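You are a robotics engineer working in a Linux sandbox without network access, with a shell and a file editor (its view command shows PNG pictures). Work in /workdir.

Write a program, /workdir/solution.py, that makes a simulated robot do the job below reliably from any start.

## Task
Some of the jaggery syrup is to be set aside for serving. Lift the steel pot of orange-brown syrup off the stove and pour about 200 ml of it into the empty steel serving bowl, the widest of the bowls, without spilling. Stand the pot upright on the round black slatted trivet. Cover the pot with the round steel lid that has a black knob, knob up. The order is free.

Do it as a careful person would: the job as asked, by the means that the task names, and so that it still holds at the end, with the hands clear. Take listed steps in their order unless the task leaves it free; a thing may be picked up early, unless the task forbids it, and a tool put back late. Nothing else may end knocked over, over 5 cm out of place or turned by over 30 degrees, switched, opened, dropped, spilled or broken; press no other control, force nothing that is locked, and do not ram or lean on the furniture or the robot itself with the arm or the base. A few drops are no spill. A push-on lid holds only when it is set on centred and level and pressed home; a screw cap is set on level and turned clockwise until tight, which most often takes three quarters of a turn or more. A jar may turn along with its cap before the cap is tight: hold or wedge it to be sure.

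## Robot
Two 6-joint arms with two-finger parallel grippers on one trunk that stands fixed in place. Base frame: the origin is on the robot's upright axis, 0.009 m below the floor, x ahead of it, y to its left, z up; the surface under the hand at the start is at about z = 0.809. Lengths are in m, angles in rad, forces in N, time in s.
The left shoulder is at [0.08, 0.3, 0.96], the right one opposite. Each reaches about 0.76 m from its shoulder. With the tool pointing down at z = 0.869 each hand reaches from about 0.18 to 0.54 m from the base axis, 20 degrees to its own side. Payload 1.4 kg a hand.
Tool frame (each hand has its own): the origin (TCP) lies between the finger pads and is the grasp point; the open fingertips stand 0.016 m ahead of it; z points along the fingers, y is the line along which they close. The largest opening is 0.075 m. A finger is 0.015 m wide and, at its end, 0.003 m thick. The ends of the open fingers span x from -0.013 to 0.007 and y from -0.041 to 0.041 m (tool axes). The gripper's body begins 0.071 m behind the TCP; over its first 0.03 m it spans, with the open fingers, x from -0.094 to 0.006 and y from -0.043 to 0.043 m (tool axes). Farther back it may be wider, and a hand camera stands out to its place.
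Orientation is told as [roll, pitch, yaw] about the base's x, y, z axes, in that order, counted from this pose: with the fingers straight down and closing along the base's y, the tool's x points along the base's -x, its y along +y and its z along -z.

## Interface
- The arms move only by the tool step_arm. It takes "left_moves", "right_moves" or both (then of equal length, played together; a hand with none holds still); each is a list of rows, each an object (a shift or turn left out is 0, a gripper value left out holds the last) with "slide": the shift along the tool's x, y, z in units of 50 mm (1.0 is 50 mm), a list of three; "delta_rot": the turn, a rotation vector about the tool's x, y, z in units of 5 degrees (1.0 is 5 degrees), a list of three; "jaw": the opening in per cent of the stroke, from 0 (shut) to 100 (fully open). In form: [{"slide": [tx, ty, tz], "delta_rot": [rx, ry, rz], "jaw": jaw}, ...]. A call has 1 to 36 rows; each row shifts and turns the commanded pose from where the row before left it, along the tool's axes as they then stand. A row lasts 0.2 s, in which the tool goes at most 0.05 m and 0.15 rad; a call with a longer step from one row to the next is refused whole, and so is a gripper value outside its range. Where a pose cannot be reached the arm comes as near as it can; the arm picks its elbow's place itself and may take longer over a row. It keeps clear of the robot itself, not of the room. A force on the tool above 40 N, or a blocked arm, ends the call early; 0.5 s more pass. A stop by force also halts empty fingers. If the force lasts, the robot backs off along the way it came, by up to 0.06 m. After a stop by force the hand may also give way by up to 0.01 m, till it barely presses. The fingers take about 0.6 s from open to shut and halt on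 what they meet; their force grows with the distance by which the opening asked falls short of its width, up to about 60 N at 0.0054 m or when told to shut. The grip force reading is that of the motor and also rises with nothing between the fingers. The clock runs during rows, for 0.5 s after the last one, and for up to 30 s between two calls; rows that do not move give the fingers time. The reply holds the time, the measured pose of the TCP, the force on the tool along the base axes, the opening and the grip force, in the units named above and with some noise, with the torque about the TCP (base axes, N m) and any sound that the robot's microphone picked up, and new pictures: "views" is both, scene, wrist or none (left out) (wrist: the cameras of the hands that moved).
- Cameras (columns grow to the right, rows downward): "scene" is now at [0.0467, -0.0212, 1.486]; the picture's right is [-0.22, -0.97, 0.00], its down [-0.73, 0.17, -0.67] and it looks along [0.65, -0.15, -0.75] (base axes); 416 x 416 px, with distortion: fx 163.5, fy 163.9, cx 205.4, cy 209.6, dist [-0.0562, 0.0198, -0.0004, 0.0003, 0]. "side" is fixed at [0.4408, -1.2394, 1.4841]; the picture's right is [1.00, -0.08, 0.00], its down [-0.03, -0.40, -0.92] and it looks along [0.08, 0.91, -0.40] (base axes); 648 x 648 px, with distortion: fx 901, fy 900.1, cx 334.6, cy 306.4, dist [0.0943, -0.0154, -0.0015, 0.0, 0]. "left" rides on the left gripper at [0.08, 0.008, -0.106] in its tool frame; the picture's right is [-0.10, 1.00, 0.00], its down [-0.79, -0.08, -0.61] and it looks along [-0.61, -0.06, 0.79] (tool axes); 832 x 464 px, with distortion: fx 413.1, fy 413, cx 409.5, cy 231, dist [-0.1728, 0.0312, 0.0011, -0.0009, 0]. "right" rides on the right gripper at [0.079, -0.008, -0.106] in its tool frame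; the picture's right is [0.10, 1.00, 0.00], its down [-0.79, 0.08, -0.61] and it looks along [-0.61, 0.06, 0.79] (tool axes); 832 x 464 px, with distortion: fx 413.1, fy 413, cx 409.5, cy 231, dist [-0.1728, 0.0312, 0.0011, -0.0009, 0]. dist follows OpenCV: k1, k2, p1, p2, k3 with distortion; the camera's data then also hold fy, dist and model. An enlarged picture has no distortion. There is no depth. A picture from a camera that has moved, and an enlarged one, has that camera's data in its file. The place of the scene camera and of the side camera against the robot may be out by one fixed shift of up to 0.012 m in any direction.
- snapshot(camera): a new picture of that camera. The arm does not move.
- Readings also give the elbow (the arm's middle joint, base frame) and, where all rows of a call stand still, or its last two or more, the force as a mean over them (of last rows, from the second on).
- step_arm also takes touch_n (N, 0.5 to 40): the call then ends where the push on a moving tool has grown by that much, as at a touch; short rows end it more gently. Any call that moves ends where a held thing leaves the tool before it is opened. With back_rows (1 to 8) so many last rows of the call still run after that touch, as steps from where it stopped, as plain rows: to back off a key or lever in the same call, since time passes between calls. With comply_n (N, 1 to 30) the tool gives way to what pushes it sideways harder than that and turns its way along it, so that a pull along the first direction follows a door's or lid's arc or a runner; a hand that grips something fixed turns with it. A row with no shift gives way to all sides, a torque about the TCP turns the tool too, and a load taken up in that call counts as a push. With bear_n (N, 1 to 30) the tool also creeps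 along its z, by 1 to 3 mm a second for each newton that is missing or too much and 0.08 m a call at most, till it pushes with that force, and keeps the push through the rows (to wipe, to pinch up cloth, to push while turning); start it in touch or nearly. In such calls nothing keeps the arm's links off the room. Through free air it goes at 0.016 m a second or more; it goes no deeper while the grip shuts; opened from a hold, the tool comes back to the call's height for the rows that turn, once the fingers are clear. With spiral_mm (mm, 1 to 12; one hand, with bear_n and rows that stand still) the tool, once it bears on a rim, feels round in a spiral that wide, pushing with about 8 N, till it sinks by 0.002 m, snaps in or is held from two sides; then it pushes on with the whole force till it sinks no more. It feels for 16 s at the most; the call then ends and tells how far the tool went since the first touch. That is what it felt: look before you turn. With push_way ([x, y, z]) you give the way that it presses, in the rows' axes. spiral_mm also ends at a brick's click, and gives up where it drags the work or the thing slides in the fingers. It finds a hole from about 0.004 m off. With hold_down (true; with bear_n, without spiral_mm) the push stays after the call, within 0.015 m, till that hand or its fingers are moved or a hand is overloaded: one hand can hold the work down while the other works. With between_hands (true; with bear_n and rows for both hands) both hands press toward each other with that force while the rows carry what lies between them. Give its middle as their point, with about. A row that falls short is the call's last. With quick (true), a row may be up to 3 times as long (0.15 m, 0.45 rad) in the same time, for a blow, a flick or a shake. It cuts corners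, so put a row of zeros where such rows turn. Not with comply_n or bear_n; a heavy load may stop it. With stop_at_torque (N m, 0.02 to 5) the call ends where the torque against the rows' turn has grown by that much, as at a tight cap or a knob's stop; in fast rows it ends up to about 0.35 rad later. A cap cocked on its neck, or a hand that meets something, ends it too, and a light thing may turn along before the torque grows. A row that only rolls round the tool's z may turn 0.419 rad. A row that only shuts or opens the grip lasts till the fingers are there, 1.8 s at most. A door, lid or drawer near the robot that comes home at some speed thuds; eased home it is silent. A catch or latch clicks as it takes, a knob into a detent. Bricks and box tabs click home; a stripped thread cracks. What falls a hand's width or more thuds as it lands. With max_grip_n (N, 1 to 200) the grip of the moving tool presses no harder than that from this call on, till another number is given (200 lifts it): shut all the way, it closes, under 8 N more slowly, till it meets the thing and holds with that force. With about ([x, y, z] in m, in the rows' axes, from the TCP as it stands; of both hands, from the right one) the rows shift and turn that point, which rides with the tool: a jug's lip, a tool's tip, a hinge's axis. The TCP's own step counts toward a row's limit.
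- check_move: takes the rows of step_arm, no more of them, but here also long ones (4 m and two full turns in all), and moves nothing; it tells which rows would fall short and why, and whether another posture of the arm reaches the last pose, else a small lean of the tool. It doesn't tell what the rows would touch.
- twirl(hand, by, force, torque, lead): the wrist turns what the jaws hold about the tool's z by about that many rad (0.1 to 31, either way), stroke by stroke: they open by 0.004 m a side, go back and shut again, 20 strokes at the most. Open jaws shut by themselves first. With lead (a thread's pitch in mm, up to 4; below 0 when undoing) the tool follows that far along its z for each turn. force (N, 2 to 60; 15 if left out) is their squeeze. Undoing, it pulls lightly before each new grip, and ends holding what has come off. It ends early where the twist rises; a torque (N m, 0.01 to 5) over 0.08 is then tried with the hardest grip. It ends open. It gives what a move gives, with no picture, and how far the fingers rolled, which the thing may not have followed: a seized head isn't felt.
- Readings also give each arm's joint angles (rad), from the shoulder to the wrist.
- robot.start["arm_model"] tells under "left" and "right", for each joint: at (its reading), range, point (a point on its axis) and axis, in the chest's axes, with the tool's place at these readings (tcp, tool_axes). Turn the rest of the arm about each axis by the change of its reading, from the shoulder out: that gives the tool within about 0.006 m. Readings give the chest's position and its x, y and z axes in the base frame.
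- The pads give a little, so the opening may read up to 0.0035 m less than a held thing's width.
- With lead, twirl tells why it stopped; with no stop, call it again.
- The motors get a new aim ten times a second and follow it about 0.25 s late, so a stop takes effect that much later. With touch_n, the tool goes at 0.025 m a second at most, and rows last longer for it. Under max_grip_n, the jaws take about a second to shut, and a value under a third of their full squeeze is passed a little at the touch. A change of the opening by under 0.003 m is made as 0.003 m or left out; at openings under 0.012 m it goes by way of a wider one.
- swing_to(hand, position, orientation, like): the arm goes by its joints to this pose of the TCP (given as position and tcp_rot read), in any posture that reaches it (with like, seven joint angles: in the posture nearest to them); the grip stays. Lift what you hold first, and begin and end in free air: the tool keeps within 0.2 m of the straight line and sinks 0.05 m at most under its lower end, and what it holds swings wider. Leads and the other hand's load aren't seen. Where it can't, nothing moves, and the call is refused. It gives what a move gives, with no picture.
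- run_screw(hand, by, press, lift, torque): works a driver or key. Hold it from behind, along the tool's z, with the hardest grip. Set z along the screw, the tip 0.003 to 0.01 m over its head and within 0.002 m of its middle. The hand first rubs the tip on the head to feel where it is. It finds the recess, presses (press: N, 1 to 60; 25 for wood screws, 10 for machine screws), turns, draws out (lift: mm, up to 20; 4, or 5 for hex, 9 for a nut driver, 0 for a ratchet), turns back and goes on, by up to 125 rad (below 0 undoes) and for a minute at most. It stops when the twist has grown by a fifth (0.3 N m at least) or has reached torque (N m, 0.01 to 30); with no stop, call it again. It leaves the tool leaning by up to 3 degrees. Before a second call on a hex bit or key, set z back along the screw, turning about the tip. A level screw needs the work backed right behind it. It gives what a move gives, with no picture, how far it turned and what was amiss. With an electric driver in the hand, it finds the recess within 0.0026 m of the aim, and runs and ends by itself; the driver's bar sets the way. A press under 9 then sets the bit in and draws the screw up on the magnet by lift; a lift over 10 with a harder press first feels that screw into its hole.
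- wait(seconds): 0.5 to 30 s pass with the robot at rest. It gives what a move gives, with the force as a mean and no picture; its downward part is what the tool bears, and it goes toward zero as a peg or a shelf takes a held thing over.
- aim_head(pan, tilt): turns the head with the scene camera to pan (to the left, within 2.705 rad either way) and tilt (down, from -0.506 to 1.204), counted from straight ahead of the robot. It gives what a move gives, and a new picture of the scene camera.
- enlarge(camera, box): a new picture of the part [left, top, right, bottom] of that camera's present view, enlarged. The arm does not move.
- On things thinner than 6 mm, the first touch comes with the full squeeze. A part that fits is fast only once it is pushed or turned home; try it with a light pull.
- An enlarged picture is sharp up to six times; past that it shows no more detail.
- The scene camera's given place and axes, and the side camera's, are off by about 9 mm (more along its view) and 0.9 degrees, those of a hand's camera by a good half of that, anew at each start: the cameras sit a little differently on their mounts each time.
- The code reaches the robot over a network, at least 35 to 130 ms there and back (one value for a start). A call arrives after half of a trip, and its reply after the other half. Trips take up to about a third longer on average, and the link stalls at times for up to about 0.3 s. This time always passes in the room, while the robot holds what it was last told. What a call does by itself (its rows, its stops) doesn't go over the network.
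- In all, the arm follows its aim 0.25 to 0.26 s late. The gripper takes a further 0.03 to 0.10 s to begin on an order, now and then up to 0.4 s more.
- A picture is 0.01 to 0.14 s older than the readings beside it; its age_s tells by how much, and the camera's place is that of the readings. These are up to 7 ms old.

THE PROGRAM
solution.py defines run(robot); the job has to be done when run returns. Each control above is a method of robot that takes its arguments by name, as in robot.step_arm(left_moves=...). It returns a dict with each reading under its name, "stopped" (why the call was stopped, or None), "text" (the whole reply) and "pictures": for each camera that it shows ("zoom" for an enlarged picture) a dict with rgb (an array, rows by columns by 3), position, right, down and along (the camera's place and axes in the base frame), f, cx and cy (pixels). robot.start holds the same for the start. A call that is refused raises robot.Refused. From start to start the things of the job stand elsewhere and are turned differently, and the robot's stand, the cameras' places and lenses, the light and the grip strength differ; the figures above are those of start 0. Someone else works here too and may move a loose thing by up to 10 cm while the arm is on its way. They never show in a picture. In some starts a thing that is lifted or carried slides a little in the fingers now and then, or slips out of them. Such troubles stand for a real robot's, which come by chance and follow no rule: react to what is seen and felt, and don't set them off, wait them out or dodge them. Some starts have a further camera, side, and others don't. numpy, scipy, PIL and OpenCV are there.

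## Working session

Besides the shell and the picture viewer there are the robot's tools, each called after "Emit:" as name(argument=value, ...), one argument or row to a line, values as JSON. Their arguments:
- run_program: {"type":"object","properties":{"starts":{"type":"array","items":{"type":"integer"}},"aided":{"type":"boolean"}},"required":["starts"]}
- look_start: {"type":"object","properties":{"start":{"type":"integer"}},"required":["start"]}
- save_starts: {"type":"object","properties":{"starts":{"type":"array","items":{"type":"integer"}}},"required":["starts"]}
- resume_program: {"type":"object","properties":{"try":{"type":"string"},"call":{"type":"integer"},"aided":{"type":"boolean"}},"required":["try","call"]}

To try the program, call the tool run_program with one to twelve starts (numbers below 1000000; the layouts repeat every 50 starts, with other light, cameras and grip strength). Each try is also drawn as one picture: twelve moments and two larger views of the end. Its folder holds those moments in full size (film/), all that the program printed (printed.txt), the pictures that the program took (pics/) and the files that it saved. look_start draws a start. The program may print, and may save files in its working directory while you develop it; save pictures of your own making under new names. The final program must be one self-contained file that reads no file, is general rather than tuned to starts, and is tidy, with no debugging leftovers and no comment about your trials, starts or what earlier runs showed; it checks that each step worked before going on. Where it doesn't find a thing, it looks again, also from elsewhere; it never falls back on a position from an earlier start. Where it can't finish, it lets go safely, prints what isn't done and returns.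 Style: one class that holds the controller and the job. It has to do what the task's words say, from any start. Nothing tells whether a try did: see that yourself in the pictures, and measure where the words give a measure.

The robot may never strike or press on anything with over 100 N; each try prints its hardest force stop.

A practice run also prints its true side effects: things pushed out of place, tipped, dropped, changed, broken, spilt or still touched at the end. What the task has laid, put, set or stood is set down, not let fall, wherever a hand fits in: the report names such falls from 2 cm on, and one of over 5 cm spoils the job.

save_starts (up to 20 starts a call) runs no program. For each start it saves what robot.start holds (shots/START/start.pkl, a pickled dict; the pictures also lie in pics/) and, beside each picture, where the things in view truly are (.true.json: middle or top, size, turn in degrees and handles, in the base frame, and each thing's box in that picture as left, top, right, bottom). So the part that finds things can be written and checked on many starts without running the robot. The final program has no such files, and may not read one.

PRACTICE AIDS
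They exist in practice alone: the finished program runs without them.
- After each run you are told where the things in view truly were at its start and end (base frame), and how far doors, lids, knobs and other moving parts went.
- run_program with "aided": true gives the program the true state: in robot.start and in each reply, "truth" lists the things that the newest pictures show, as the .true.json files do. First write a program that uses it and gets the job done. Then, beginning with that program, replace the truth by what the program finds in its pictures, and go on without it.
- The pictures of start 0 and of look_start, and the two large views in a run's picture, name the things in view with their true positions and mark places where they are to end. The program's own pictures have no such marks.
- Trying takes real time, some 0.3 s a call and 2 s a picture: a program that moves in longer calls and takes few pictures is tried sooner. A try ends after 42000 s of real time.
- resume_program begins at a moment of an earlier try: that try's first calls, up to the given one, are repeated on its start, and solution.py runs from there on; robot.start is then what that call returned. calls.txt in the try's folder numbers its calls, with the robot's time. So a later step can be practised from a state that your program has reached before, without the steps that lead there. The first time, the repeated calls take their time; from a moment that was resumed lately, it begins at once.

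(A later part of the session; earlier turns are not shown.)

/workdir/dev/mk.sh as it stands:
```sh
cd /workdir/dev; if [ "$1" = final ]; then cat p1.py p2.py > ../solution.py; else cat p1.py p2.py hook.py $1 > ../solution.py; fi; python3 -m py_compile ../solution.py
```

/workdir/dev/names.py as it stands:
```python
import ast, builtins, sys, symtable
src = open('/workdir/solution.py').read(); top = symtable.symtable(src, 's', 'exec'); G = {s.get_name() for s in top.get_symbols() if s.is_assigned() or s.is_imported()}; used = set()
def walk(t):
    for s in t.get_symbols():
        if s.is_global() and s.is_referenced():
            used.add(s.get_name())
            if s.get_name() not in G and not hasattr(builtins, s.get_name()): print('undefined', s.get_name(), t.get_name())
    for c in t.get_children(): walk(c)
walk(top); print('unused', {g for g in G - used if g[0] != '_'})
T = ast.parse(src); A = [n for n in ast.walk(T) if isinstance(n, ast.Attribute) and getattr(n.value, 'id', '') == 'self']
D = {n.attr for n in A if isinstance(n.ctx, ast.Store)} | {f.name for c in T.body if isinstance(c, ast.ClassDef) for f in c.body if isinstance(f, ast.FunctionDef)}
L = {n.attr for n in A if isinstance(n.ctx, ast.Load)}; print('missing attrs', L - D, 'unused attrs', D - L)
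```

Emit:
run_program(
  starts=[121,65,122,153,111],
  aided=true,
)

```text
start 121: the program ran to its end; ended at 241 s after 164 calls; force stops 0; side effects: none; picture: runs/049_start121/film.png
truly, at the start (base frame, m): steel pot middle [0.793, 0.124, 0.979], turned -84.0 degrees; steel serving bowl middle [0.553, -0.22, 0.824], turned -105.0 degrees; trivet middle [0.408, 0.074, 0.805], turned 8.0 degrees; steel pot lid middle [0.418, 0.295, 0.81], turned 133.0 degrees; right burner knob middle [0.683, -0.278, 0.852], turned to 0.0 degrees (shut 0.0, open 170.0); wire strainer middle [0.602, 0.47, 0.821], turned -81.0 degrees; rear burner knob middle [0.666, -0.114, 0.852], turned to 0.0 degrees (shut 0.0, open 170.0); pot tongs middle [0.712, 0.384, 0.802], turned -76.0 degrees; tongs arm middle [0.732, 0.375, 0.804], turned to 9.0 degrees (shut 0.0, open 32.0); left burner knob middle [0.65, 0.05, 0.852], turned to 0.0 degrees (shut 0.0, open 170.0); burner head middle [0.793, 0.124, 0.915], turned -84.0 degrees; pan support middle [0.794, 0.122, 0.921], turned -84.0 degrees; pan support middle [0.837, -0.323, 0.921], turned -84.0 degrees
truly, at the end (base frame, m): steel pot middle [0.414, 0.074, 0.849], turned -79.0 degrees; steel serving bowl middle [0.553, -0.22, 0.824], turned -105.0 degrees; trivet middle [0.408, 0.074, 0.805], turned 8.0 degrees; steel pot lid middle [0.412, 0.072, 0.896], turned 107.0 degrees
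truly, parts that move: right burner knob turns from 0 (shut) to 170 (open) degrees: 0 at the start, 0 to 0 on the way, 0 at the end; rear burner knob turns from 0 (shut) to 170 (open) degrees: 0 at the start, 0 to 0 on the way, 0 at the end; tongs arm turns from 0 (shut) to 32 (open) degrees: 9 at the start, 9 to 9 on the way, 9 at the end; left burner knob turns from 0 (shut) to 170 (open) degrees: 0 at the start, 0 to 0 on the way, 0 at the end; left vessel cupboard door turns from 0 (shut) to 108 (open) degrees: 0 at the start, 0 to 0 on the way, 0 at the end
XX take_lid RuntimeError('the lid is not where it was')
XX cover_pot RuntimeError('the lid is not where it was')
   !! 127 step_arm stopped in row 3 (left hand): the held thing left the tool; the commanded pose is now the measured one []
XX take_lid RuntimeError('the load left the fingers')
XX cover_pot RuntimeError('the load left the fingers')
Done: about 202 ml are in the bowl, and the covered pot stands on the trivet.

start 65: the program ran to its end; ended at 194 s after 134 calls; force stops 0; side effects: none; picture: runs/049_start65/film.png
truly, at the start (base frame, m): steel pot middle [0.713, 0.003, 0.98], turned -86.0 degrees; steel serving bowl middle [0.494, -0.211, 0.825], turned -60.0 degrees; trivet middle [0.364, -0.016, 0.805], turned 68.0 degrees; steel pot lid middle [0.317, 0.223, 0.811], turned -149.0 degrees; wire strainer middle [0.53, 0.352, 0.822], turned -83.0 degrees; rear burner knob middle [0.581, -0.233, 0.853], turned to 0.0 degrees (shut 0.0, open 170.0); right burner knob middle [0.593, -0.397, 0.853], turned to 0.0 degrees (shut 0.0, open 170.0); pot tongs middle [0.638, 0.264, 0.803], turned -78.0 degrees; tongs arm middle [0.658, 0.254, 0.805], turned to 9.0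 degrees (shut 0.0, open 32.0); left burner knob middle [0.569, -0.068, 0.853], turned to 0.0 degrees (shut 0.0, open 170.0); small steel bowl middle [0.73, 0.39, 0.817], turned -86.0 degrees; pan support middle [0.747, -0.446, 0.922], turned -86.0 degrees; pressure cooker middle [0.727, -0.507, 1.001], turned -108.0 degrees; burner head middle [0.713, 0.003, 0.915], turned -86.0 degrees; pan support middle [0.715, 0.0, 0.922], turned -86.0 degrees; pan support middle [0.835, -0.215, 0.922], turned -86.0 degrees
truly, at the end (base frame, m): steel pot middle [0.37, -0.021, 0.85], turned -93.0 degrees; steel serving bowl middle [0.494, -0.211, 0.825], turned -60.0 degrees; trivet middle [0.364, -0.016, 0.805], turned 68.0 degrees; steel pot lid middle [0.369, -0.021, 0.897], turned -179.0 degrees
truly, parts that move: rear burner knob turns from 0 (shut) to 170 (open) degrees: 0 at the start, 0 to 0 on the way, 0 at the end; right burner knob turns from 0 (shut) to 170 (open) degrees: 0 at the start, 0 to 0 on the way, 0 at the end; tongs arm turns from 0 (shut) to 32 (open) degrees: 9 at the start, 9 to 9 on the way, 9 at the end; left burner knob turns from 0 (shut) to 170 (open) degrees: 0 at the start, 0 to 0 on the way, 0 at the end; left vessel cupboard door turns from 0 (shut) to 108 (open) degrees: 0 at the start, 0 to 0 on the way, 0 at the end
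Done: about 212 ml are in the bowl, and the covered pot stands on the trivet.

start 122: the program ran to its end; ended at 320 s after 195 calls; force stops 0; side effects: none; picture: runs/049_start122/film.png
truly, at the start (base frame, m): steel pot middle [0.79, -0.084, 0.988], turned -95.0 degrees; steel serving bowl middle [0.523, -0.307, 0.834], turned -65.0 degrees; trivet middle [0.461, -0.092, 0.814], turned 71.0 degrees; steel pot lid middle [0.411, 0.168, 0.82], turned -127.0 degrees; rear burner knob middle [0.623, -0.296, 0.861], turned to 0.0 degrees (shut 0.0, open 170.0); right burner knob middle [0.61, -0.461, 0.861], turned to 0.0 degrees (shut 0.0, open 170.0); wire strainer middle [0.664, 0.29, 0.831], turned -92.0 degrees; left burner knob middle [0.636, -0.132, 0.861], turned to 0.0 degrees (shut 0.0, open 170.0); pot tongs middle [0.757, 0.186, 0.812], turned -87.0 degrees; tongs arm middle [0.775, 0.173, 0.814], turned to 9.0 degrees (shut 0.0, open 32.0); pan support middle [0.754, -0.533, 0.931], turned -95.0 degrees; burner head middle [0.754, -0.533, 0.924], turned -95.0 degrees; small steel bowl middle [0.822, 0.42, 0.826], turned -95.0 degrees; burner head middle [0.79, -0.084, 0.924], turned -95.0 degrees; pan support middle [0.792, -0.087, 0.931], turned -95.0 degrees; pressure cooker middle [0.725, -0.589, 1.009], turned -117.0 degrees
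truly, at the end (base frame, m): steel pot middle [0.462, -0.093, 0.859], turned -71.0 degrees; steel serving bowl middle [0.523, -0.307, 0.834], turned -65.0 degrees; trivet middle [0.461, -0.092, 0.814], turned 71.0 degrees; steel pot lid middle [0.459, -0.093, 0.905], turned -151.0 degrees
truly, parts that move: rear burner knob turns from 0 (shut) to 170 (open) degrees: 0 at the start, 0 to 0 on the way, 0 at the end; right burner knob turns from 0 (shut) to 170 (open) degrees: 0 at the start, 0 to 0 on the way, 0 at the end; left burner knob turns from 0 (shut) to 170 (open) degrees: 0 at the start, 0 to 0 on the way, 0 at the end; tongs arm turns from 0 (shut) to 32 (open) degrees: 9 at the start, 9 to 9 on the way, 9 at the end; left vessel cupboard door turns from 0 (shut) to 108 (open) degrees: 0 at the start, 0 to 0 on the way, 0 at the end
XX take_pot RuntimeError('the pot pries the fingers open')
XX pour RuntimeError('the pot pries the fingers open')
XX take_pot RuntimeError('the pot pries the fingers open')
XX pour RuntimeError('the pot pries the fingers open')
Done: about 200 ml are in the bowl, and the covered pot stands on the trivet.

start 153: the program ran to its end; ended at 191 s after 133 calls; force stops 0; side effects: none; picture: runs/049_start153/film.png
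truly, at the start (base frame, m): steel pot middle [0.763, 0.018, 0.99], turned -88.0 degrees; steel serving bowl middle [0.417, -0.213, 0.835], turned 150.0 degrees; trivet middle [0.403, -0.019, 0.816], turned 170.0 degrees; steel pot lid middle [0.368, 0.26, 0.822], turned -152.0 degrees; wire strainer middle [0.597, 0.376, 0.832], turned -85.0 degrees; right burner knob middle [0.625, -0.376, 0.863], turned to 0.0 degrees (shut 0.0, open 170.0); rear burner knob middle [0.62, -0.211, 0.863], turned to 0.0 degrees (shut 0.0, open 170.0); pot tongs middle [0.7, 0.283, 0.814], turned -80.0 degrees; tongs arm middle [0.72, 0.272, 0.815], turned to 9.0 degrees (shut 0.0, open 32.0); left burner knob middle [0.615, -0.046, 0.863], turned to 0.0 degrees (shut 0.0, open 170.0); pan support middle [0.776, -0.432, 0.932], turned -88.0 degrees; small steel bowl middle [0.74, 0.523, 0.827], turned -88.0 degrees; small steel bowl middle [0.798, 0.404, 0.827], turned -88.0 degrees; pressure cooker middle [0.753, -0.491, 1.011], turned -110.0 degrees
truly, at the end (base frame, m): steel pot middle [0.405, -0.019, 0.86], turned -80.0 degrees; steel serving bowl middle [0.417, -0.213, 0.835], turned 150.0 degrees; trivet middle [0.403, -0.019, 0.816], turned 170.0 degrees; steel pot lid middle [0.403, -0.02, 0.907], turned 171.0 degrees
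truly, parts that move: right burner knob turns from 0 (shut) to 170 (open) degrees: 0 at the start, 0 to 0 on the way, 0 at the end; rear burner knob turns from 0 (shut) to 170 (open) degrees: 0 at the start, 0 to 0 on the way, 0 at the end; tongs arm turns from 0 (shut) to 32 (open) degrees: 9 at the start, 9 to 9 on the way, 9 at the end; left burner knob turns from 0 (shut) to 170 (open) degrees: 0 at the start, 0 to 0 on the way, 0 at the end; left vessel cupboard door turns from 0 (shut) to 108 (open) degrees: 0 at the start, 0 to 0 on the way, 0 at the end
Done: about 204 ml are in the bowl, and the covered pot stands on the trivet.

start 111: the program ran to its end; ended at 263 s after 162 calls; force stops 0; side effects: none; picture: runs/049_start111/film.png
truly, at the start (base frame, m): steel pot middle [0.795, -0.116, 0.987], turned -96.0 degrees; steel serving bowl middle [0.412, -0.305, 0.832], turned 155.0 degrees; trivet middle [0.448, -0.096, 0.812], turned 180.0 degrees; steel pot lid middle [0.478, 0.149, 0.818], turned -80.0 degrees; rear burner knob middle [0.622, -0.323, 0.86], turned to 0.0 degrees (shut 0.0, open 170.0); right burner knob middle [0.604, -0.487, 0.86], turned to 0.0 degrees (shut 0.0, open 170.0); left burner knob middle [0.64, -0.159, 0.86], turned to 0.0 degrees (shut 0.0, open 170.0); wire strainer middle [0.68, 0.261, 0.829], turned -93.0 degrees; pot tongs middle [0.77, 0.155, 0.81], turned -88.0 degrees; tongs arm middle [0.787, 0.142, 0.812], turned to 9.0 degrees (shut 0.0, open 32.0); pan support middle [0.746, -0.563, 0.929], turned -96.0 degrees; burner head middle [0.795, -0.116, 0.922], turned -96.0 degrees; pan support middle [0.796, -0.118, 0.929], turned -96.0 degrees
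truly, at the end (base frame, m): steel pot middle [0.449, -0.1, 0.857], turned -67.0 degrees; steel serving bowl middle [0.412, -0.305, 0.832], turned 155.0 degrees; trivet middle [0.448, -0.096, 0.812], turned 180.0 degrees; steel pot lid middle [0.448, -0.1, 0.903], turned -106.0 degrees
truly, parts that move: rear burner knob turns from 0 (shut) to 170 (open) degrees: 0 at the start, 0 to 0 on the way, 0 at the end; right burner knob turns from 0 (shut) to 170 (open) degrees: 0 at the start, 0 to 0 on the way, 0 at the end; left burner knob turns from 0 (shut) to 170 (open) degrees: 0 at the start, 0 to 0 on the way, 0 at the end; tongs arm turns from 0 (shut) to 32 (open) degrees: 9 at the start, 9 to 9 on the way, 9 at the end; left vessel cupboard door turns from 0 (shut) to 108 (open) degrees: 0 at the start, 0 to 0 on the way, 0 at the end
XX take_pot RuntimeError('the pot pries the fingers open')
XX pour RuntimeError('the pot pries the fingers open')
Done: about 195 ml are in the bowl, and the covered pot stands on the trivet.
```

```bash
cd /workdir; cp dev/p1.py dev/p1_v9.py; cp dev/p2.py dev/p2_v9.py; for d in runs/049_*; do echo == $d; grep -n -B7 -A6 ">> grasp.*pot" $d/log.txt | grep -E "fit pot|DROOP|grasp" | sed -E 's/ n \[.*seen/ seen/; s/ tilt.*//' | cut -c1-130; done; for d in runs/049_*; do echo == $d; grep -A9 ">> stand_pot" $d/log.txt | grep -E "mv|DROOP" | sed -E 's/ dq .* W/ W/' | tail -3;  grep -A13 ">> stand_pot" $d/log.txt | grep DROOP | tail -1; done
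```

```text
== runs/049_start111
18-  #21 fit pot [0.8 -0.1163 1.0234] d [24 10 3] seen 0.57 TRUE [0.795, -0.116, 0.987]
20-  #24 fit pot [0.7758 -0.1261 1.0205] d [0 0 0] seen 0.80 TRUE [0.795, -0.116, 0.987]
24-  #30 fit pot [0.7613 -0.1174 1.0205] d [-14 9 -0] seen 0.81 TRUE [0.78, -0.107, 0.987]
25:>> grasp # 30 ['pot', np.float64(-0.7504915783575618)]
26-  #32 fit pot [0.7662 -0.1185 1.0205] d [-10 8 -0] seen 0.57 TRUE [0.782, -0.108, 0.988]
27-  #33 fit pot [0.7649 -0.1183 1.0206] d [-25 -13 -6] seen 0.84 TRUE [0.782, -0.108, 0.987]
28-  DROOP pot 1 gap 0.0026 force 54.2
53-  #52 fit pot [0.7969 -0.1185 1.0221] d [25 6 2] seen 0.59 TRUE [0.791, -0.115, 0.987]
55-  #55 fit pot [0.7715 -0.1248 1.0203] d [-0 0 0] seen 0.80 TRUE [0.791, -0.115, 0.987]
59-  #61 fit pot [0.759 -0.1189 1.0203] d [-12 6 -0] seen 0.81 TRUE [0.778, -0.109, 0.987]
60:>> grasp # 61 ['pot', np.float64(-0.7504915783575618)]
61-  #63 fit pot [0.7622 -0.1202 1.0203] d [-9 5 -0] seen 0.65 TRUE [0.779, -0.11, 0.987]
65-  #66 fit pot [0.7407 -0.1097 1.0451] d [-11 -3 -11] seen 0.87 TRUE [0.764, -0.106, 1.014]
66-  DROOP pot 4 gap 0.0029 force 54.3
== runs/049_start121
18-  #21 fit pot [0.7889 0.126 1.0312] d [-10 22 32] seen 0.67 TRUE [0.793, 0.124, 0.979]
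20-  #24 fit pot [0.7985 0.1038 0.999] d [-0 -0 -0] seen 0.79 TRUE [0.793, 0.124, 0.979]
23-  #28 fit pot [0.8035 0.1022 0.999] d [5 -2 0] seen 0.73 TRUE [0.798, 0.123, 0.979]
24:>> grasp # 28 ['pot', np.float64(-0.35779249665883756)]
25-  #30 fit pot [0.8084 0.1021 0.999] d [5 -0 0] seen 0.55 TRUE [0.799, 0.122, 0.98]
29-  #33 fit pot [0.7858 0.1039 1.0177] d [7 -6 -10] seen 0.90 TRUE [0.787, 0.12, 1.0]
30-  DROOP pot 4 gap 0.0028 force 53.9
== runs/049_start122
18-  #21 fit pot [0.7843 -0.0876 1.0495] d [9 -7 19] seen 0.68 TRUE [0.79, -0.084, 0.988]
20-  #24 fit pot [0.7756 -0.0808 1.0303] d [0 -0 0] seen 0.81 TRUE [0.79, -0.084, 0.988]
23-  #28 fit pot [0.7788 -0.0829 1.0303] d [3 -2 0] seen 0.81 TRUE [0.793, -0.086, 0.989]
24:>> grasp # 28 ['pot', np.float64(-0.7504915783575618)]
25-  #30 fit pot [0.7823 -0.0844 1.0303] d [4 -1 -0] seen 0.66 TRUE [0.795, -0.087, 0.989]
29-  #33 fit pot [0.7664 -0.0747 1.049] d [7 -10 -12] seen 0.89 TRUE [0.787, -0.084, 1.009]
30-  DROOP pot 4 gap 0.0032 force 50.0
52-  #50 fit pot [0.7883 -0.0913 1.0519] d [8 -7 22] seen 0.68 TRUE [0.795, -0.088, 0.989]
54-  #53 fit pot [0.7806 -0.0844 1.03] d [0 -0 0] seen 0.76 TRUE [0.795, -0.088, 0.989]
57-  #57 fit pot [0.7851 -0.087 1.03] d [5 -3 0] seen 0.69 TRUE [0.799, -0.09, 0.989]
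58:>> grasp # 57 ['pot', np.float64(-0.5497787143782138)]
59-  #59 fit pot [0.7862 -0.0875 1.03] d [1 -1 0] seen 0.41 TRUE [0.8, -0.091, 0.989]
63-  #62 fit pot [0.7695 -0.081 1.0429] d [8 -5 -13] seen 0.89 TRUE [0.79, -0.089, 1.002]
64-  DROOP pot 6 gap 0.0032 force 50.0
87-  #80 fit pot [0.7958 -0.0973 1.0517] d [8 -6 22] seen 0.65 TRUE [0.802, -0.095, 0.989]
89-  #83 fit pot [0.7883 -0.0911 1.0301] d [0 -0 -0] seen 0.82 TRUE [0.802, -0.095, 0.989]
93-  #89 fit pot [0.7741 -0.0834 1.0301] d [-14 8 -0] seen 0.72 TRUE [0.788, -0.087, 0.989]
94:>> grasp # 89 ['pot', np.float64(-0.6457718232379019)]
95-  #91 fit pot [0.7768 -0.0851 1.0301] d [-11 6 -0] seen 0.60 TRUE [0.79, -0.088, 0.989]
96-  #92 fit pot [0.7753 -0.0849 1.031] d [-6 4 -14] seen 0.78 TRUE [0.79, -0.088, 0.989]
97-  DROOP pot 1 gap 0.0028 force 50.0
== runs/049_start153
18-  #21 fit pot [0.7671 0.0164 1.0096] d [12 -9 -20] seen 0.84 TRUE [0.763, 0.018, 0.99]
20-  #24 fit pot [0.7555 0.0258 1.0299] d [0 -0 -0] seen 0.77 TRUE [0.763, 0.018, 0.99]
23-  #28 fit pot [0.7596 0.0243 1.0299] d [4 -1 0] seen 0.68 TRUE [0.767, 0.017, 0.99]
24:>> grasp # 28 ['pot', np.float64(-0.35779249665883756)]
25-  #30 fit pot [0.7643 0.0241 1.0299] d [5 -0 0] seen 0.40 TRUE [0.768, 0.016, 0.991]
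29-  #33 fit pot [0.7395 0.0367 1.0567] d [3 1 -7] seen 0.86 TRUE [0.755, 0.025, 1.019]
30-  DROOP pot 4 gap 0.0029 force 50.2
== runs/049_start65
18-  #21 fit pot [0.7169 0.0061 1.0217] d [15 -7 -16] seen 0.74 TRUE [0.713, 0.003, 0.98]
21-  #25 fit pot [0.7018 0.0132 1.038] d [0 -0 0] seen 0.83 TRUE [0.713, 0.003, 0.98]
24-  #29 fit pot [0.7056 0.0117 1.038] d [4 -1 0] seen 0.68 TRUE [0.717, 0.001, 0.98]
25:>> grasp # 29 ['pot', np.float64(-0.35779249665883756)]
26-  #31 fit pot [0.7089 0.0114 1.038] d [3 -0 -0] seen 0.55 TRUE [0.719, 0.001, 0.98]
30-  #34 fit pot [0.6899 0.0184 1.0624] d [9 -1 -10] seen 0.88 TRUE [0.709, 0.005, 1.006]
31-  DROOP pot 5 gap 0.003 force 49.5
== runs/049_start111
  DROOP pot 0 gap 0.0026 force 53.6
    #117 mv l t184.5 to [0.361 -0.063 0.947] room 17 bend 1.91 err [0 1 2] W 5.3 F [2.6, -5.6, -8.7] gap 0.0026
    #118 mv l t186.3 to [0.361 -0.063 0.914] room 17 bend 1.92 err [-1 0 -2] W 5.2 F [0.1, -1.4, -5.1] gap 0.0026
  DROOP pot 2 gap 0.0026 force 53.5
== runs/049_start121
  DROOP pot 2 gap 0.0028 force 54.0
    #86 mv l t112.5 to [0.312 0.103 0.948] room 7 bend 2.54 err [1 0 -2] W 5.8 F [0.8, -2.4, -4.5] gap 0.0028
    #87 mv l t114.3 to [0.315 0.103 0.92] room 7 bend 2.54 err [1 -1 -0] W 5.9 F [-2.6, 3.0, -1.1] gap 0.0028
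  DROOP pot 1 gap 0.0028 force 54.2
== runs/049_start122
  DROOP pot 0 gap 0.0028 force 50.2
    #146 mv l t237.9 to [0.361 -0.071 0.963] room 11 bend 1.82 err [0 -1 5] W 4.9 F [2.3, -3.1, -8.7] gap 0.0028
    #147 mv l t239.9 to [0.361 -0.071 0.93] room 11 bend 1.83 err [-1 -0 -2] W 5.1 F [-0.1, 0.9, -1.5] gap 0.0028
  DROOP pot -0 gap 0.0028 force 50.1
== runs/049_start153
    #85 mv l t111.1 to [0.422 -0.009 1.054] room 0 bend 1.88 err [-1 2 6] W 6.0 F [3.5, -3.6, -7.9] gap 0.0029
  DROOP pot 3 gap 0.0029 force 49.9
    #88 mv l t114.9 to [0.329 -0.006 0.947] room 11 bend 2.15 err [-0 1 -2] W 5.9 F [1.2, -3.8, -5.3] gap 0.0029
  DROOP pot 2 gap 0.0029 force 50.3
== runs/049_start65
  DROOP pot 2 gap 0.0028 force 49.5
    #89 mv l t114.1 to [0.283 0.019 0.951] room 3 bend 2.53 err [-0 -1 -0] W 5.1 F [-0.7, 2.0, -0.2] gap 0.0028
    #90 mv l t116.0 to [0.288 0.017 0.929] room 7 bend 2.50 err [-1 -1 -1] W 5.0 F [-1.1, 1.5, -4.4] gap 0.0028
  DROOP pot 2 gap 0.0028 force 50.0
```

```bash
cd /workdir; sh dev/mk.sh final; awk 'length>120' solution.py | wc -l; python3 dev/names.py; grep -n -i -E "truth|pickle|open\(|debug" solution.py; wc -l solution.py
```

```text
0
unused {'run'}
missing attrs set() unused attrs {'run', '__init__'}
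1052 solution.py
```

Emit:
run_program(
  starts=[30,31,32,33,34],
)

```text
start 30: the program ran to its end; ended at 188 s after 133 calls; force stops 0; side effects: none; picture: runs/050_start30/film.png
truly, at the start (base frame, m): steel pot middle [0.802, 0.135, 0.981], turned -83.0 degrees; steel serving bowl middle [0.608, -0.197, 0.826], turned 117.0 degrees; trivet middle [0.52, 0.085, 0.806], turned -178.0 degrees; steel pot lid middle [0.416, 0.364, 0.812], turned -23.0 degrees; wire strainer middle [0.604, 0.476, 0.823], turned -80.0 degrees; right burner knob middle [0.701, -0.271, 0.854], turned to 0.0 degrees (shut 0.0, open 170.0); pot tongs middle [0.716, 0.393, 0.804], turned -75.0 degrees; rear burner knob middle [0.681, -0.107, 0.854], turned to 0.0 degrees (shut 0.0, open 170.0); tongs arm middle [0.736, 0.383, 0.806], turned to 9.0 degrees (shut 0.0, open 32.0); left burner knob middle [0.661, 0.057, 0.854], turned to 0.0 degrees (shut 0.0, open 170.0); burner head middle [0.802, 0.135, 0.916], turned -83.0 degrees; pan support middle [0.804, 0.132, 0.923], turned -83.0 degrees
truly, at the end (base frame, m): steel pot middle [0.521, 0.083, 0.851], turned -56.0 degrees; steel serving bowl middle [0.608, -0.197, 0.826], turned 117.0 degrees; trivet middle [0.52, 0.085, 0.806], turned -178.0 degrees; steel pot lid middle [0.521, 0.082, 0.897], turned -58.0 degrees
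truly, parts that move: right burner knob turns from 0 (shut) to 170 (open) degrees: 0 at the start, 0 to 0 on the way, 0 at the end; rear burner knob turns from 0 (shut) to 170 (open) degrees: 0 at the start, 0 to 0 on the way, 0 at the end; tongs arm turns from 0 (shut) to 32 (open) degrees: 9 at the start, 9 to 9 on the way, 9 at the end; left burner knob turns from 0 (shut) to 170 (open) degrees: 0 at the start, 0 to 0 on the way, 0 at the end; left vessel cupboard door turns from 0 (shut) to 108 (open) degrees: 0 at the start, 0 to 0 on the way, 0 at the end
Done: about 205 ml are in the bowl, and the covered pot stands on the trivet.

start 31: the program ran to its end; ended at 195 s after 130 calls; force stops 0; side effects: none; picture: runs/050_start31/film.png
truly, at the start (base frame, m): steel pot middle [0.737, 0.039, 0.973], turned -89.0 degrees; steel serving bowl middle [0.457, -0.205, 0.818], turned 19.0 degrees; trivet middle [0.45, -0.016, 0.799], turned -11.0 degrees; steel pot lid middle [0.359, 0.274, 0.804], turned 160.0 degrees; right burner knob middle [0.594, -0.353, 0.846], turned to 0.0 degrees (shut 0.0, open 170.0); rear burner knob middle [0.591, -0.188, 0.846], turned to 0.0 degrees (shut 0.0, open 170.0); wire strainer middle [0.576, 0.399, 0.815], turned -86.0 degrees; pot tongs middle [0.678, 0.305, 0.796], turned -81.0 degrees; tongs arm middle [0.698, 0.294, 0.798], turned to 9.0 degrees (shut 0.0, open 32.0); left burner knob middle [0.589, -0.023, 0.846], turned to 0.0 degrees (shut 0.0, open 170.0); pan support middle [0.744, -0.411, 0.915], turned -89.0 degrees; pressure cooker middle [0.721, -0.47, 0.994], turned -111.0 degrees; small steel bowl middle [0.777, 0.425, 0.81], turned -89.0 degrees; burner head middle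 [0.737, 0.039, 0.908], turned -89.0 degrees; pan support middle [0.739, 0.037, 0.915], turned -89.0 degrees
truly, at the end (base frame, m): steel pot middle [0.451, -0.024, 0.843], turned -75.0 degrees; steel serving bowl middle [0.457, -0.205, 0.818], turned 19.0 degrees; trivet middle [0.45, -0.016, 0.799], turned -11.0 degrees; steel pot lid middle [0.452, -0.026, 0.89], turned 124.0 degrees
truly, parts that move: right burner knob turns from 0 (shut) to 170 (open) degrees: 0 at the start, 0 to 0 on the way, 0 at the end; rear burner knob turns from 0 (shut) to 170 (open) degrees: 0 at the start, 0 to 0 on the way, 0 at the end; tongs arm turns from 0 (shut) to 32 (open) degrees: 9 at the start, 9 to 9 on the way, 9 at the end; left burner knob turns from 0 (shut) to 170 (open) degrees: 0 at the start, 0 to 0 on the way, 0 at the end; left vessel cupboard door turns from 0 (shut) to 108 (open) degrees: 0 at the start, 0 to 0 on the way, 0 at the end
Done: about 193 ml are in the bowl, and the covered pot stands on the trivet.

start 32: the program ran to its end; ended at 190 s after 129 calls; force stops 0; side effects: none; picture: runs/050_start32/film.png
truly, at the start (base frame, m): steel pot middle [0.764, 0.0, 0.988], turned -83.0 degrees; steel serving bowl middle [0.503, -0.262, 0.833], turned -128.0 degrees; trivet middle [0.444, -0.06, 0.813], turned 17.0 degrees; steel pot lid middle [0.358, 0.19, 0.819], turned -38.0 degrees; wire strainer middle [0.566, 0.341, 0.83], turned -80.0 degrees; rear burner knob middle [0.643, -0.241, 0.861], turned to 0.0 degrees (shut 0.0, open 170.0); right burner knob middle [0.662, -0.405, 0.861], turned to 0.0 degrees (shut 0.0, open 170.0); pot tongs middle [0.678, 0.258, 0.811], turned -75.0 degrees; tongs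 arm middle [0.698, 0.249, 0.813], turned to 9.0 degrees (shut 0.0, open 32.0); left burner knob middle [0.623, -0.077, 0.861], turned to 0.0 degrees (shut 0.0, open 170.0); small steel bowl middle [0.764, 0.388, 0.825], turned -83.0 degrees; pan support middle [0.818, -0.447, 0.93], turned -83.0 degrees; burner head middle [0.818, -0.447, 0.923], turned -83.0 degrees
truly, at the end (base frame, m): steel pot middle [0.446, -0.06, 0.858], turned -74.0 degrees; steel serving bowl middle [0.503, -0.262, 0.833], turned -128.0 degrees; trivet middle [0.444, -0.06, 0.813], turned 17.0 degrees; steel pot lid middle [0.444, -0.062, 0.905], turned -63.0 degrees
truly, parts that move: rear burner knob turns from 0 (shut) to 170 (open) degrees: 0 at the start, 0 to 0 on the way, 0 at the end; right burner knob turns from 0 (shut) to 170 (open) degrees: 0 at the start, 0 to 0 on the way, 0 at the end; tongs arm turns from 0 (shut) to 32 (open) degrees: 9 at the start, 9 to 9 on the way, 9 at the end; left burner knob turns from 0 (shut) to 170 (open) degrees: 0 at the start, 0 to 0 on the way, 0 at the end; left vessel cupboard door turns from 0 (shut) to 108 (open) degrees: 0 at the start, 0 to 0 on the way, 0 at the end
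Done: about 198 ml are in the bowl, and the covered pot stands on the trivet.

start 33: the program ran to its end; ended at 192 s after 127 calls; force stops 0; side effects: none; picture: runs/050_start33/film.png
truly, at the start (base frame, m): steel pot middle [0.765, 0.007, 0.98], turned -91.0 degrees; steel serving bowl middle [0.413, -0.254, 0.825], turned 6.0 degrees; trivet middle [0.512, -0.006, 0.805], turned 124.0 degrees; steel pot lid middle [0.408, 0.302, 0.811], turned -136.0 degrees; right burner knob middle [0.61, -0.381, 0.853], turned to 0.0 degrees (shut 0.0, open 170.0); rear burner knob middle [0.613, -0.216, 0.853], turned to 0.0 degrees (shut 0.0, open 170.0); wire strainer middle [0.614, 0.372, 0.822], turned -88.0 degrees; pot tongs middle [0.713, 0.275, 0.803], turned -83.0 degrees; left burner knob middle [0.615, -0.051, 0.853], turned to 0.0 degrees (shut 0.0, open 170.0); tongs arm middle [0.732, 0.263, 0.805], turned to 9.0 degrees (shut 0.0, open 32.0); pan support middle [0.759, -0.443, 0.922], turned -91.0 degrees; pressure cooker middle [0.734, -0.501, 1.001], turned -113.0 degrees; small steel bowl middle [0.763, 0.512, 0.817], turned -91.0 degrees; small steel bowl middle [0.816, 0.392, 0.817], turned -91.0 degrees
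truly, at the end (base frame, m): steel pot middle [0.514, -0.007, 0.85], turned -70.0 degrees; steel serving bowl middle [0.413, -0.254, 0.825], turned 6.0 degrees; trivet middle [0.512, -0.006, 0.805], turned 124.0 degrees; steel pot lid middle [0.512, -0.009, 0.896], turned -170.0 degrees
truly, parts that move: right burner knob turns from 0 (shut) to 170 (open) degrees: 0 at the start, 0 to 0 on the way, 0 at the end; rear burner knob turns from 0 (shut) to 170 (open) degrees: 0 at the start, 0 to 0 on the way, 0 at the end; left burner knob turns from 0 (shut) to 170 (open) degrees: 0 at the start, 0 to 0 on the way, 0 at the end; tongs arm turns from 0 (shut) to 32 (open) degrees: 9 at the start, 9 to 9 on the way, 9 at the end; left vessel cupboard door turns from 0 (shut) to 108 (open) degrees: 0 at the start, 0 to 0 on the way, 0 at the end
Done: about 195 ml are in the bowl, and the covered pot stands on the trivet.

start 34: the program ran to its end; ended at 222 s after 143 calls; force stops 0; side effects: none; picture: runs/050_start34/film.png
truly, at the start (base frame, m): steel pot middle [0.751, -0.036, 0.978], turned -92.0 degrees; steel serving bowl middle [0.47, -0.32, 0.823], turned 180.0 degrees; trivet middle [0.409, -0.019, 0.803], turned 158.0 degrees; steel pot lid middle [0.419, 0.247, 0.809], turned 100.0 degrees; rear burner knob middle [0.592, -0.254, 0.851], turned to 0.0 degrees (shut 0.0, open 170.0); wire strainer middle [0.611, 0.333, 0.82], turned -89.0 degrees; left burner knob middle [0.6, -0.09, 0.851], turned to 0.0 degrees (shut 0.0, open 170.0); pot tongs middle [0.708, 0.233, 0.801], turned -84.0 degrees; tongs arm middle [0.727, 0.22, 0.803], turned to 9.0 degrees (shut 0.0, open 32.0); pan support middle [0.732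, -0.486, 0.92], turned -92.0 degrees; burner head middle [0.732, -0.486, 0.913], turned -92.0 degrees; pressure cooker middle [0.706, -0.544, 0.999], turned -114.0 degrees; small steel bowl middle [0.814, 0.346, 0.815], turned -92.0 degrees; burner head middle [0.751, -0.036, 0.913], turned -92.0 degrees; pan support middle [0.753, -0.039, 0.92], turned -92.0 degrees
truly, at the end (base frame, m): steel pot middle [0.411, -0.017, 0.848], turned -79.0 degrees; steel serving bowl middle [0.47, -0.32, 0.823], turned 180.0 degrees; trivet middle [0.409, -0.019, 0.803], turned 158.0 degrees; steel pot lid middle [0.409, -0.016, 0.895], turned 75.0 degrees
truly, parts that move: rear burner knob turns from 0 (shut) to 170 (open) degrees: 0 at the start, 0 to 0 on the way, 0 at the end; left burner knob turns from 0 (shut) to 170 (open) degrees: 0 at the start, 0 to 0 on the way, 0 at the end; tongs arm turns from 0 (shut) to 32 (open) degrees: 9 at the start, 9 to 9 on the way, 9 at the end; right burner knob turns from 0 (shut) to 170 (open) degrees: 0 at the start, 0 to 0 on the way, 0 at the end; left vessel cupboard door turns from 0 (shut) to 108 (open) degrees: 0 at the start, 0 to 0 on the way, 0 at the end
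Done: about 198 ml are in the bowl, and the covered pot stands on the trivet.
```

Emit:
run_program(
  starts=[35,36,37,38,39],
)

```text
start 35: the program ran to its end; ended at 197 s after 135 calls; force stops 0; side effects: none; picture: runs/051_start35/film.png
truly, at the start (base frame, m): steel pot middle [0.753, -0.021, 0.987], turned -93.0 degrees; steel serving bowl middle [0.373, -0.194, 0.833], turned -44.0 degrees; trivet middle [0.467, -0.009, 0.813], turned 6.0 degrees; steel pot lid middle [0.408, 0.255, 0.819], turned -176.0 degrees; rear burner knob middle [0.59, -0.237, 0.86], turned to 0.0 degrees (shut 0.0, open 170.0); wire strainer middle [0.618, 0.35, 0.83], turned -90.0 degrees; left burner knob middle [0.6, -0.072, 0.86], turned to 0.0 degrees (shut 0.0, open 170.0); pot tongs middle [0.714, 0.249, 0.811], turned -85.0 degrees; tongs arm middle [0.732, 0.236, 0.813], turned to 9.0 degrees (shut 0.0, open 32.0); pan support middle [0.726, -0.47, 0.93], turned -93.0 degrees; burner head middle [0.726, -0.47, 0.923], turned -93.0 degrees; pressure cooker middle [0.699, -0.527, 1.008], turned -115.0 degrees; small steel bowl middle [0.821, 0.361, 0.825], turned -93.0 degrees
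truly, at the end (base frame, m): steel pot middle [0.468, -0.009, 0.858], turned -80.0 degrees; steel serving bowl middle [0.373, -0.194, 0.833], turned -44.0 degrees; trivet middle [0.467, -0.009, 0.813], turned 6.0 degrees; steel pot lid middle [0.469, -0.007, 0.904], turned 154.0 degrees
truly, parts that move: rear burner knob turns from 0 (shut) to 170 (open) degrees: 0 at the start, 0 to 0 on the way, 0 at the end; left burner knob turns from 0 (shut) to 170 (open) degrees: 0 at the start, 0 to 0 on the way, 0 at the end; tongs arm turns from 0 (shut) to 32 (open) degrees: 9 at the start, 9 to 9 on the way, 9 at the end; right burner knob turns from 0 (shut) to 170 (open) degrees: 0 at the start, 0 to 0 on the way, 0 at the end; left vessel cupboard door turns from 0 (shut) to 108 (open) degrees: 0 at the start, 0 to 0 on the way, 0 at the end
Done: about 205 ml are in the bowl, and the covered pot stands on the trivet.

start 36: the program ran to its end; ended at 193 s after 127 calls; force stops 0; side effects: none; picture: runs/051_start36/film.png
truly, at the start (base frame, m): steel pot middle [0.788, -0.103, 0.992], turned -94.0 degrees; steel serving bowl middle [0.423, -0.351, 0.837], turned -127.0 degrees; trivet middle [0.412, -0.081, 0.818], turned 28.0 degrees; steel pot lid middle [0.469, 0.158, 0.823], turned -93.0 degrees; rear burner knob middle [0.622, -0.317, 0.865], turned to 0.0 degrees (shut 0.0, open 170.0); wire strainer middle [0.658, 0.27, 0.834], turned -91.0 degrees; right burner knob middle [0.61, -0.481, 0.865], turned to 0.0 degrees (shut 0.0, open 170.0); left burner knob middle [0.634, -0.152, 0.865], turned to 0.0 degrees (shut 0.0, open 170.0); pot tongs middle [0.752, 0.167, 0.815], turned -86.0 degrees; tongs arm middle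 [0.77, 0.154, 0.817], turned to 9.0 degrees (shut 0.0, open 32.0); small steel bowl middle [0.815, 0.401, 0.829], turned -94.0 degrees; pan support middle [0.755, -0.552, 0.934], turned -94.0 degrees; burner head middle [0.788, -0.103, 0.927], turned -94.0 degrees; pan support middle [0.789, -0.106, 0.934], turned -94.0 degrees; left vessel cupboard door middle [0.385, 0.291, 0.437], turned to 0.0 degrees (shut 0.0, open 108.0)
truly, at the end (base frame, m): steel pot middle [0.413, -0.086, 0.862], turned -61.0 degrees; steel serving bowl middle [0.423, -0.351, 0.837], turned -127.0 degrees; trivet middle [0.412, -0.081, 0.818], turned 28.0 degrees; steel pot lid middle [0.413, -0.086, 0.909], turned -122.0 degrees
truly, parts that move: rear burner knob turns from 0 (shut) to 170 (open) degrees: 0 at the start, 0 to 0 on the way, 0 at the end; right burner knob turns from 0 (shut) to 170 (open) degrees: 0 at the start, 0 to 0 on the way, 0 at the end; left burner knob turns from 0 (shut) to 170 (open) degrees: 0 at the start, 0 to 0 on the way, 0 at the end; tongs arm turns from 0 (shut) to 32 (open) degrees: 9 at the start, 9 to 9 on the way, 9 at the end; left vessel cupboard door turns from 0 (shut) to 108 (open) degrees: 0 at the start, 0 to 0 on the way, 0 at the end
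Done: about 197 ml are in the bowl, and the covered pot stands on the trivet.

start 37: the program ran to its end; ended at 239 s after 160 calls; force stops 0; side effects: none; picture: runs/051_start37/film.png
truly, at the start (base frame, m): steel pot middle [0.753, 0.073, 0.974], turned -85.0 degrees; steel serving bowl middle [0.537, -0.266, 0.819], turned 149.0 degrees; trivet middle [0.487, 0.04, 0.8], turned 179.0 degrees; steel pot lid middle [0.395, 0.233, 0.806], turned -91.0 degrees; wire strainer middle [0.564, 0.419, 0.817], turned -82.0 degrees; right burner knob middle [0.641, -0.329, 0.847], turned to 0.0 degrees (shut 0.0, open 170.0); rear burner knob middle [0.626, -0.165, 0.847], turned to 0.0 degrees (shut 0.0, open 170.0); pot tongs middle [0.673, 0.334, 0.798], turned -77.0 degrees; tongs arm middle [0.693, 0.324, 0.799], turned to 9.0 degrees (shut 0.0, open 32.0); left burner knob middle [0.61, -0.001, 0.847], turned to 0.0 degrees (shut 0.0, open 170.0); pan support middle [0.796, -0.375, 0.916], turned -85.0 degrees; small steel bowl middle [0.696, 0.575, 0.811], turned -85.0 degrees; pressure cooker middle [0.778, -0.436, 0.995], turned -107.0 degrees; burner head middle [0.753, 0.073, 0.91], turned -85.0 degrees; pan support middle [0.755, 0.071, 0.916], turned -85.0 degrees
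truly, at the end (base frame, m): steel pot middle [0.487, 0.039, 0.845], turned -71.0 degrees; steel serving bowl middle [0.537, -0.266, 0.819], turned 149.0 degrees; trivet middle [0.487, 0.04, 0.8], turned 179.0 degrees; steel pot lid middle [0.486, 0.039, 0.891], turned -112.0 degrees
truly, parts that move: right burner knob turns from 0 (shut) to 170 (open) degrees: 0 at the start, 0 to 0 on the way, 0 at the end; rear burner knob turns from 0 (shut) to 170 (open) degrees: 0 at the start, 0 to 0 on the way, 0 at the end; tongs arm turns from 0 (shut) to 32 (open) degrees: 9 at the start, 9 to 9 on the way, 9 at the end; left burner knob turns from 0 (shut) to 170 (open) degrees: 0 at the start, 0 to 0 on the way, 0 at the end; left vessel cupboard door turns from 0 (shut) to 108 (open) degrees: 0 at the start, 0 to 0 on the way, 0 at the end
Done: about 188 ml are in the bowl, and the covered pot stands on the trivet.

start 38: the program ran to its end; ended at 316 s after 204 calls; force stops 0; side effects: none; picture: runs/051_start38/film.png
truly, at the start (base frame, m): steel pot middle [0.802, 0.086, 0.984], turned -87.0 degrees; steel serving bowl middle [0.545, -0.246, 0.829], turned -89.0 degrees; trivet middle [0.444, 0.043, 0.809], turned 148.0 degrees; steel pot lid middle [0.39, 0.343, 0.815], turned -50.0 degrees; right burner knob middle [0.675, -0.312, 0.857], turned to 0.0 degrees (shut 0.0, open 170.0); wire strainer middle [0.626, 0.439, 0.826], turned -84.0 degrees; rear burner knob middle [0.665, -0.147, 0.857], turned to 0.0 degrees (shut 0.0, open 170.0); pot tongs middle [0.732, 0.349, 0.807], turned -79.0 degrees; tongs arm middle [0.752, 0.338, 0.809], turned to 9.0 degrees (shut 0.0, open 32.0); left burner knob middle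 [0.656, 0.017, 0.857], turned to 0.0 degrees (shut 0.0, open 170.0); pan support middle [0.827, -0.364, 0.926], turned -87.0 degrees; burner head middle [0.827, -0.364, 0.919], turned -87.0 degrees; pressure cooker middle [0.807, -0.424, 1.005], turned -109.0 degrees
truly, at the end (base frame, m): steel pot middle [0.444, 0.04, 0.854], turned -64.0 degrees; steel serving bowl middle [0.545, -0.246, 0.829], turned -89.0 degrees; trivet middle [0.444, 0.043, 0.809], turned 148.0 degrees; steel pot lid middle [0.443, 0.039, 0.901], turned -95.0 degrees
truly, parts that move: right burner knob turns from 0 (shut) to 170 (open) degrees: 0 at the start, 0 to 0 on the way, 0 at the end; rear burner knob turns from 0 (shut) to 170 (open) degrees: 0 at the start, 0 to 0 on the way, 0 at the end; tongs arm turns from 0 (shut) to 32 (open) degrees: 9 at the start, 9 to 9 on the way, 9 at the end; left burner knob turns from 0 (shut) to 170 (open) degrees: 0 at the start, 0 to 0 on the way, 0 at the end; left vessel cupboard door turns from 0 (shut) to 108 (open) degrees: 0 at the start, 0 to 0 on the way, 0 at the end
Done: about 205 ml are in the bowl, and the covered pot stands on the trivet.

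start 39: the program ran to its end; ended at 197 s after 129 calls; force stops 0; side effects: none; picture: runs/051_start39/film.png
truly, at the start (base frame, m): steel pot middle [0.732, 0.017, 0.976], turned -87.0 degrees; steel serving bowl middle [0.401, -0.271, 0.821], turned -78.0 degrees; trivet middle [0.475, -0.023, 0.802], turned -16.0 degrees; steel pot lid middle [0.359, 0.341, 0.808], turned 169.0 degrees; wire strainer middle [0.558, 0.371, 0.818], turned -84.0 degrees; rear burner knob middle [0.593, -0.215, 0.849], turned to 0.0 degrees (shut 0.0, open 170.0); right burner knob middle [0.601, -0.38, 0.849], turned to 0.0 degrees (shut 0.0, open 170.0); pot tongs middle [0.664, 0.28, 0.8], turned -79.0 degrees; tongs arm middle [0.683, 0.27, 0.801], turned to 9.0 degrees (shut 0.0, open 32.0); left burner knob middle [0.585, -0.051, 0.849], turned to 0.0 degrees (shut 0.0, open 170.0); small steel bowl middle [0.698, 0.521, 0.813], turned -87.0 degrees; pan support middle [0.753, -0.433, 0.918], turned -87.0 degrees; burner head middle [0.753, -0.433, 0.912], turned -87.0 degrees; small steel bowl middle [0.759, 0.403, 0.813], turned -87.0 degrees; pressure cooker middle [0.732, -0.493, 0.997], turned -109.0 degrees; burner head middle [0.732, 0.017, 0.912], turned -87.0 degrees
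truly, at the end (base frame, m): steel pot middle [0.478, -0.023, 0.846], turned -71.0 degrees; steel serving bowl middle [0.401, -0.271, 0.821], turned -78.0 degrees; trivet middle [0.475, -0.023, 0.802], turned -16.0 degrees; steel pot lid middle [0.477, -0.024, 0.893], turned 122.0 degrees
truly, parts that move: rear burner knob turns from 0 (shut) to 170 (open) degrees: 0 at the start, 0 to 0 on the way, 0 at the end; right burner knob turns from 0 (shut) to 170 (open) degrees: 0 at the start, 0 to 0 on the way, 0 at the end; tongs arm turns from 0 (shut) to 32 (open) degrees: 9 at the start, 9 to 9 on the way, 9 at the end; left burner knob turns from 0 (shut) to 170 (open) degrees: 0 at the start, 0 to 0 on the way, 0 at the end; left vessel cupboard door turns from 0 (shut) to 108 (open) degrees: 0 at the start, 0 to 0 on the way, 0 at the end
Done: about 204 ml are in the bowl, and the covered pot stands on the trivet.
```

```bash
cd /workdir; python3 - <<'E'
import glob
from PIL import Image, ImageDraw
ds=sorted(glob.glob('runs/05[01]_*'))
M=Image.new('RGB',(520*3,260*4))
for i,d in enumerate(ds):
    im=Image.open(d+'/film.png').convert('RGB').crop((190,750,450,880)).resize((520,260),Image.LANCZOS)
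    ImageDraw.Draw(im).text((4,4),d[5:],fill='red'); M.paste(im,(520*(i%3),260*(i//3)))
M.save('/tmp/ends.png')
E
ls runs/051_start38 runs/051_start38/film; ls runs/051_start38/pics | head -8; ls runs/051_start38/pics | wc -l
for s in 050_start33 050_start34 051_start37 051_start38; do echo == $s; awk '{printf "%s:%s ", $1, substr($4,1,2)}' runs/$s/calls.txt | sed -E 's/[0-9]+:(st|en) /\1 /g'; echo; done; cat runs/051_start38/printed.txt
```

```text
runs/051_start38:
calls.txt
film
film.png
pics
printed.txt
solution.py

runs/051_start38/film:
00_0s.png
01_12s.png
02_33s.png
03_58s.png
04_84s.png
05_109s.png
06_145s.png
07_181s.png
08_222s.png
09_246s.png
10_280s.png
11_316s.png
000_left.json
000_left.png
000_right.json
000_right.png
000_scene.json
000_scene.png
000_side.json
000_side.png
178
== 050_start33
st 2:sw st 4:sw 5:ai en 7:ai en 9:ai en 11:ai en 13:sw 14:sw 15:ai en st st 19:sn st 21:sn st st en st st st en st en st st en st en st st en en st en st en st en st en st en st en st en st en st en st en st en st en st en st en st 69:wa st st st en en en 76:ai en en st en en st st en st st st st st st 91:sw 92:ai en 94:sw 95:ai en 97:ai en st st st 102:sn st 104:sn st st st en st st st en st en en st en st st st st st st st 125:sw 126:ai en 
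== 050_start34
st 2:sw st 4:sw 5:ai en 7:ai en 9:ai en 11:ai en 13:sw 14:sw 15:ai en st st 19:sn st 21:sn st st en st st st en st en st st en st en st st en en st en st en st en st en st en st en st en st en st en st en st en st en st en st en st en st en st 73:wa st st st en en en 80:ai en en st en en st st en st st st st st st 95:sw 96:ai en 98:sw 99:ai en 101:ai en st st st 106:sn st 108:sn st 110:sw 111:ai en 113:ai en st st st 118:sn st 120:sn st st st en st st st en st en en st en st st st st st st st 141:sw 142:ai en 
== 051_start37
st 2:sw st 4:sw 5:ai en 7:ai en 9:ai en 11:ai en 13:sw 14:sw 15:ai en st st 19:sn st 21:sn st st en st st st en st en st st en st en st en st en st st en en st en st en st en st en st en st en st en st en st en st en st en st en st en st en st en st en st en st en st 81:wa st st st en en en 88:ai en en st en en st st en st en st st st st st st 105:sw 106:ai en 108:sw 109:ai en 111:ai en st st st 116:sn st 118:sn st st st en st st st st 127:sw 128:ai en 130:ai en st st st 135:sn st 137:sn st st st en st st st en st en en st en st st st st st st st 158:sw 159:ai en 
== 051_start38
st 2:sw st 4:sw 5:ai en 7:ai en 9:ai en 11:ai en 13:sw 14:sw 15:ai en st st 19:sn st 21:sn st st en st st st en st en st st en st en st st en st st st st st 44:sw 45:ai en st st st 50:sn st st en st st st en st en st st en st en st en st st st st st 72:sw 73:ai en st st st 78:sn st st en st st st en st en st st en st en st st en en st en st en st en st en st en st en st en st en st en st en st en st en st en st en st en st en st en st 132:wa st st st en en en 139:ai en en st en en st st en st en st st st st st st 156:sw 157:ai en 159:sw 160:ai en 162:ai en st st st 167:sn st 169:sn st 171:sw 172:ai en 174:ai en st st st 179:sn st 181:sn st st st en st st st en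 st en en st en st st st st st st st 202:sw 203:ai en 
Done: about 205 ml are in the bowl, and the covered pot stands on the trivet.
```

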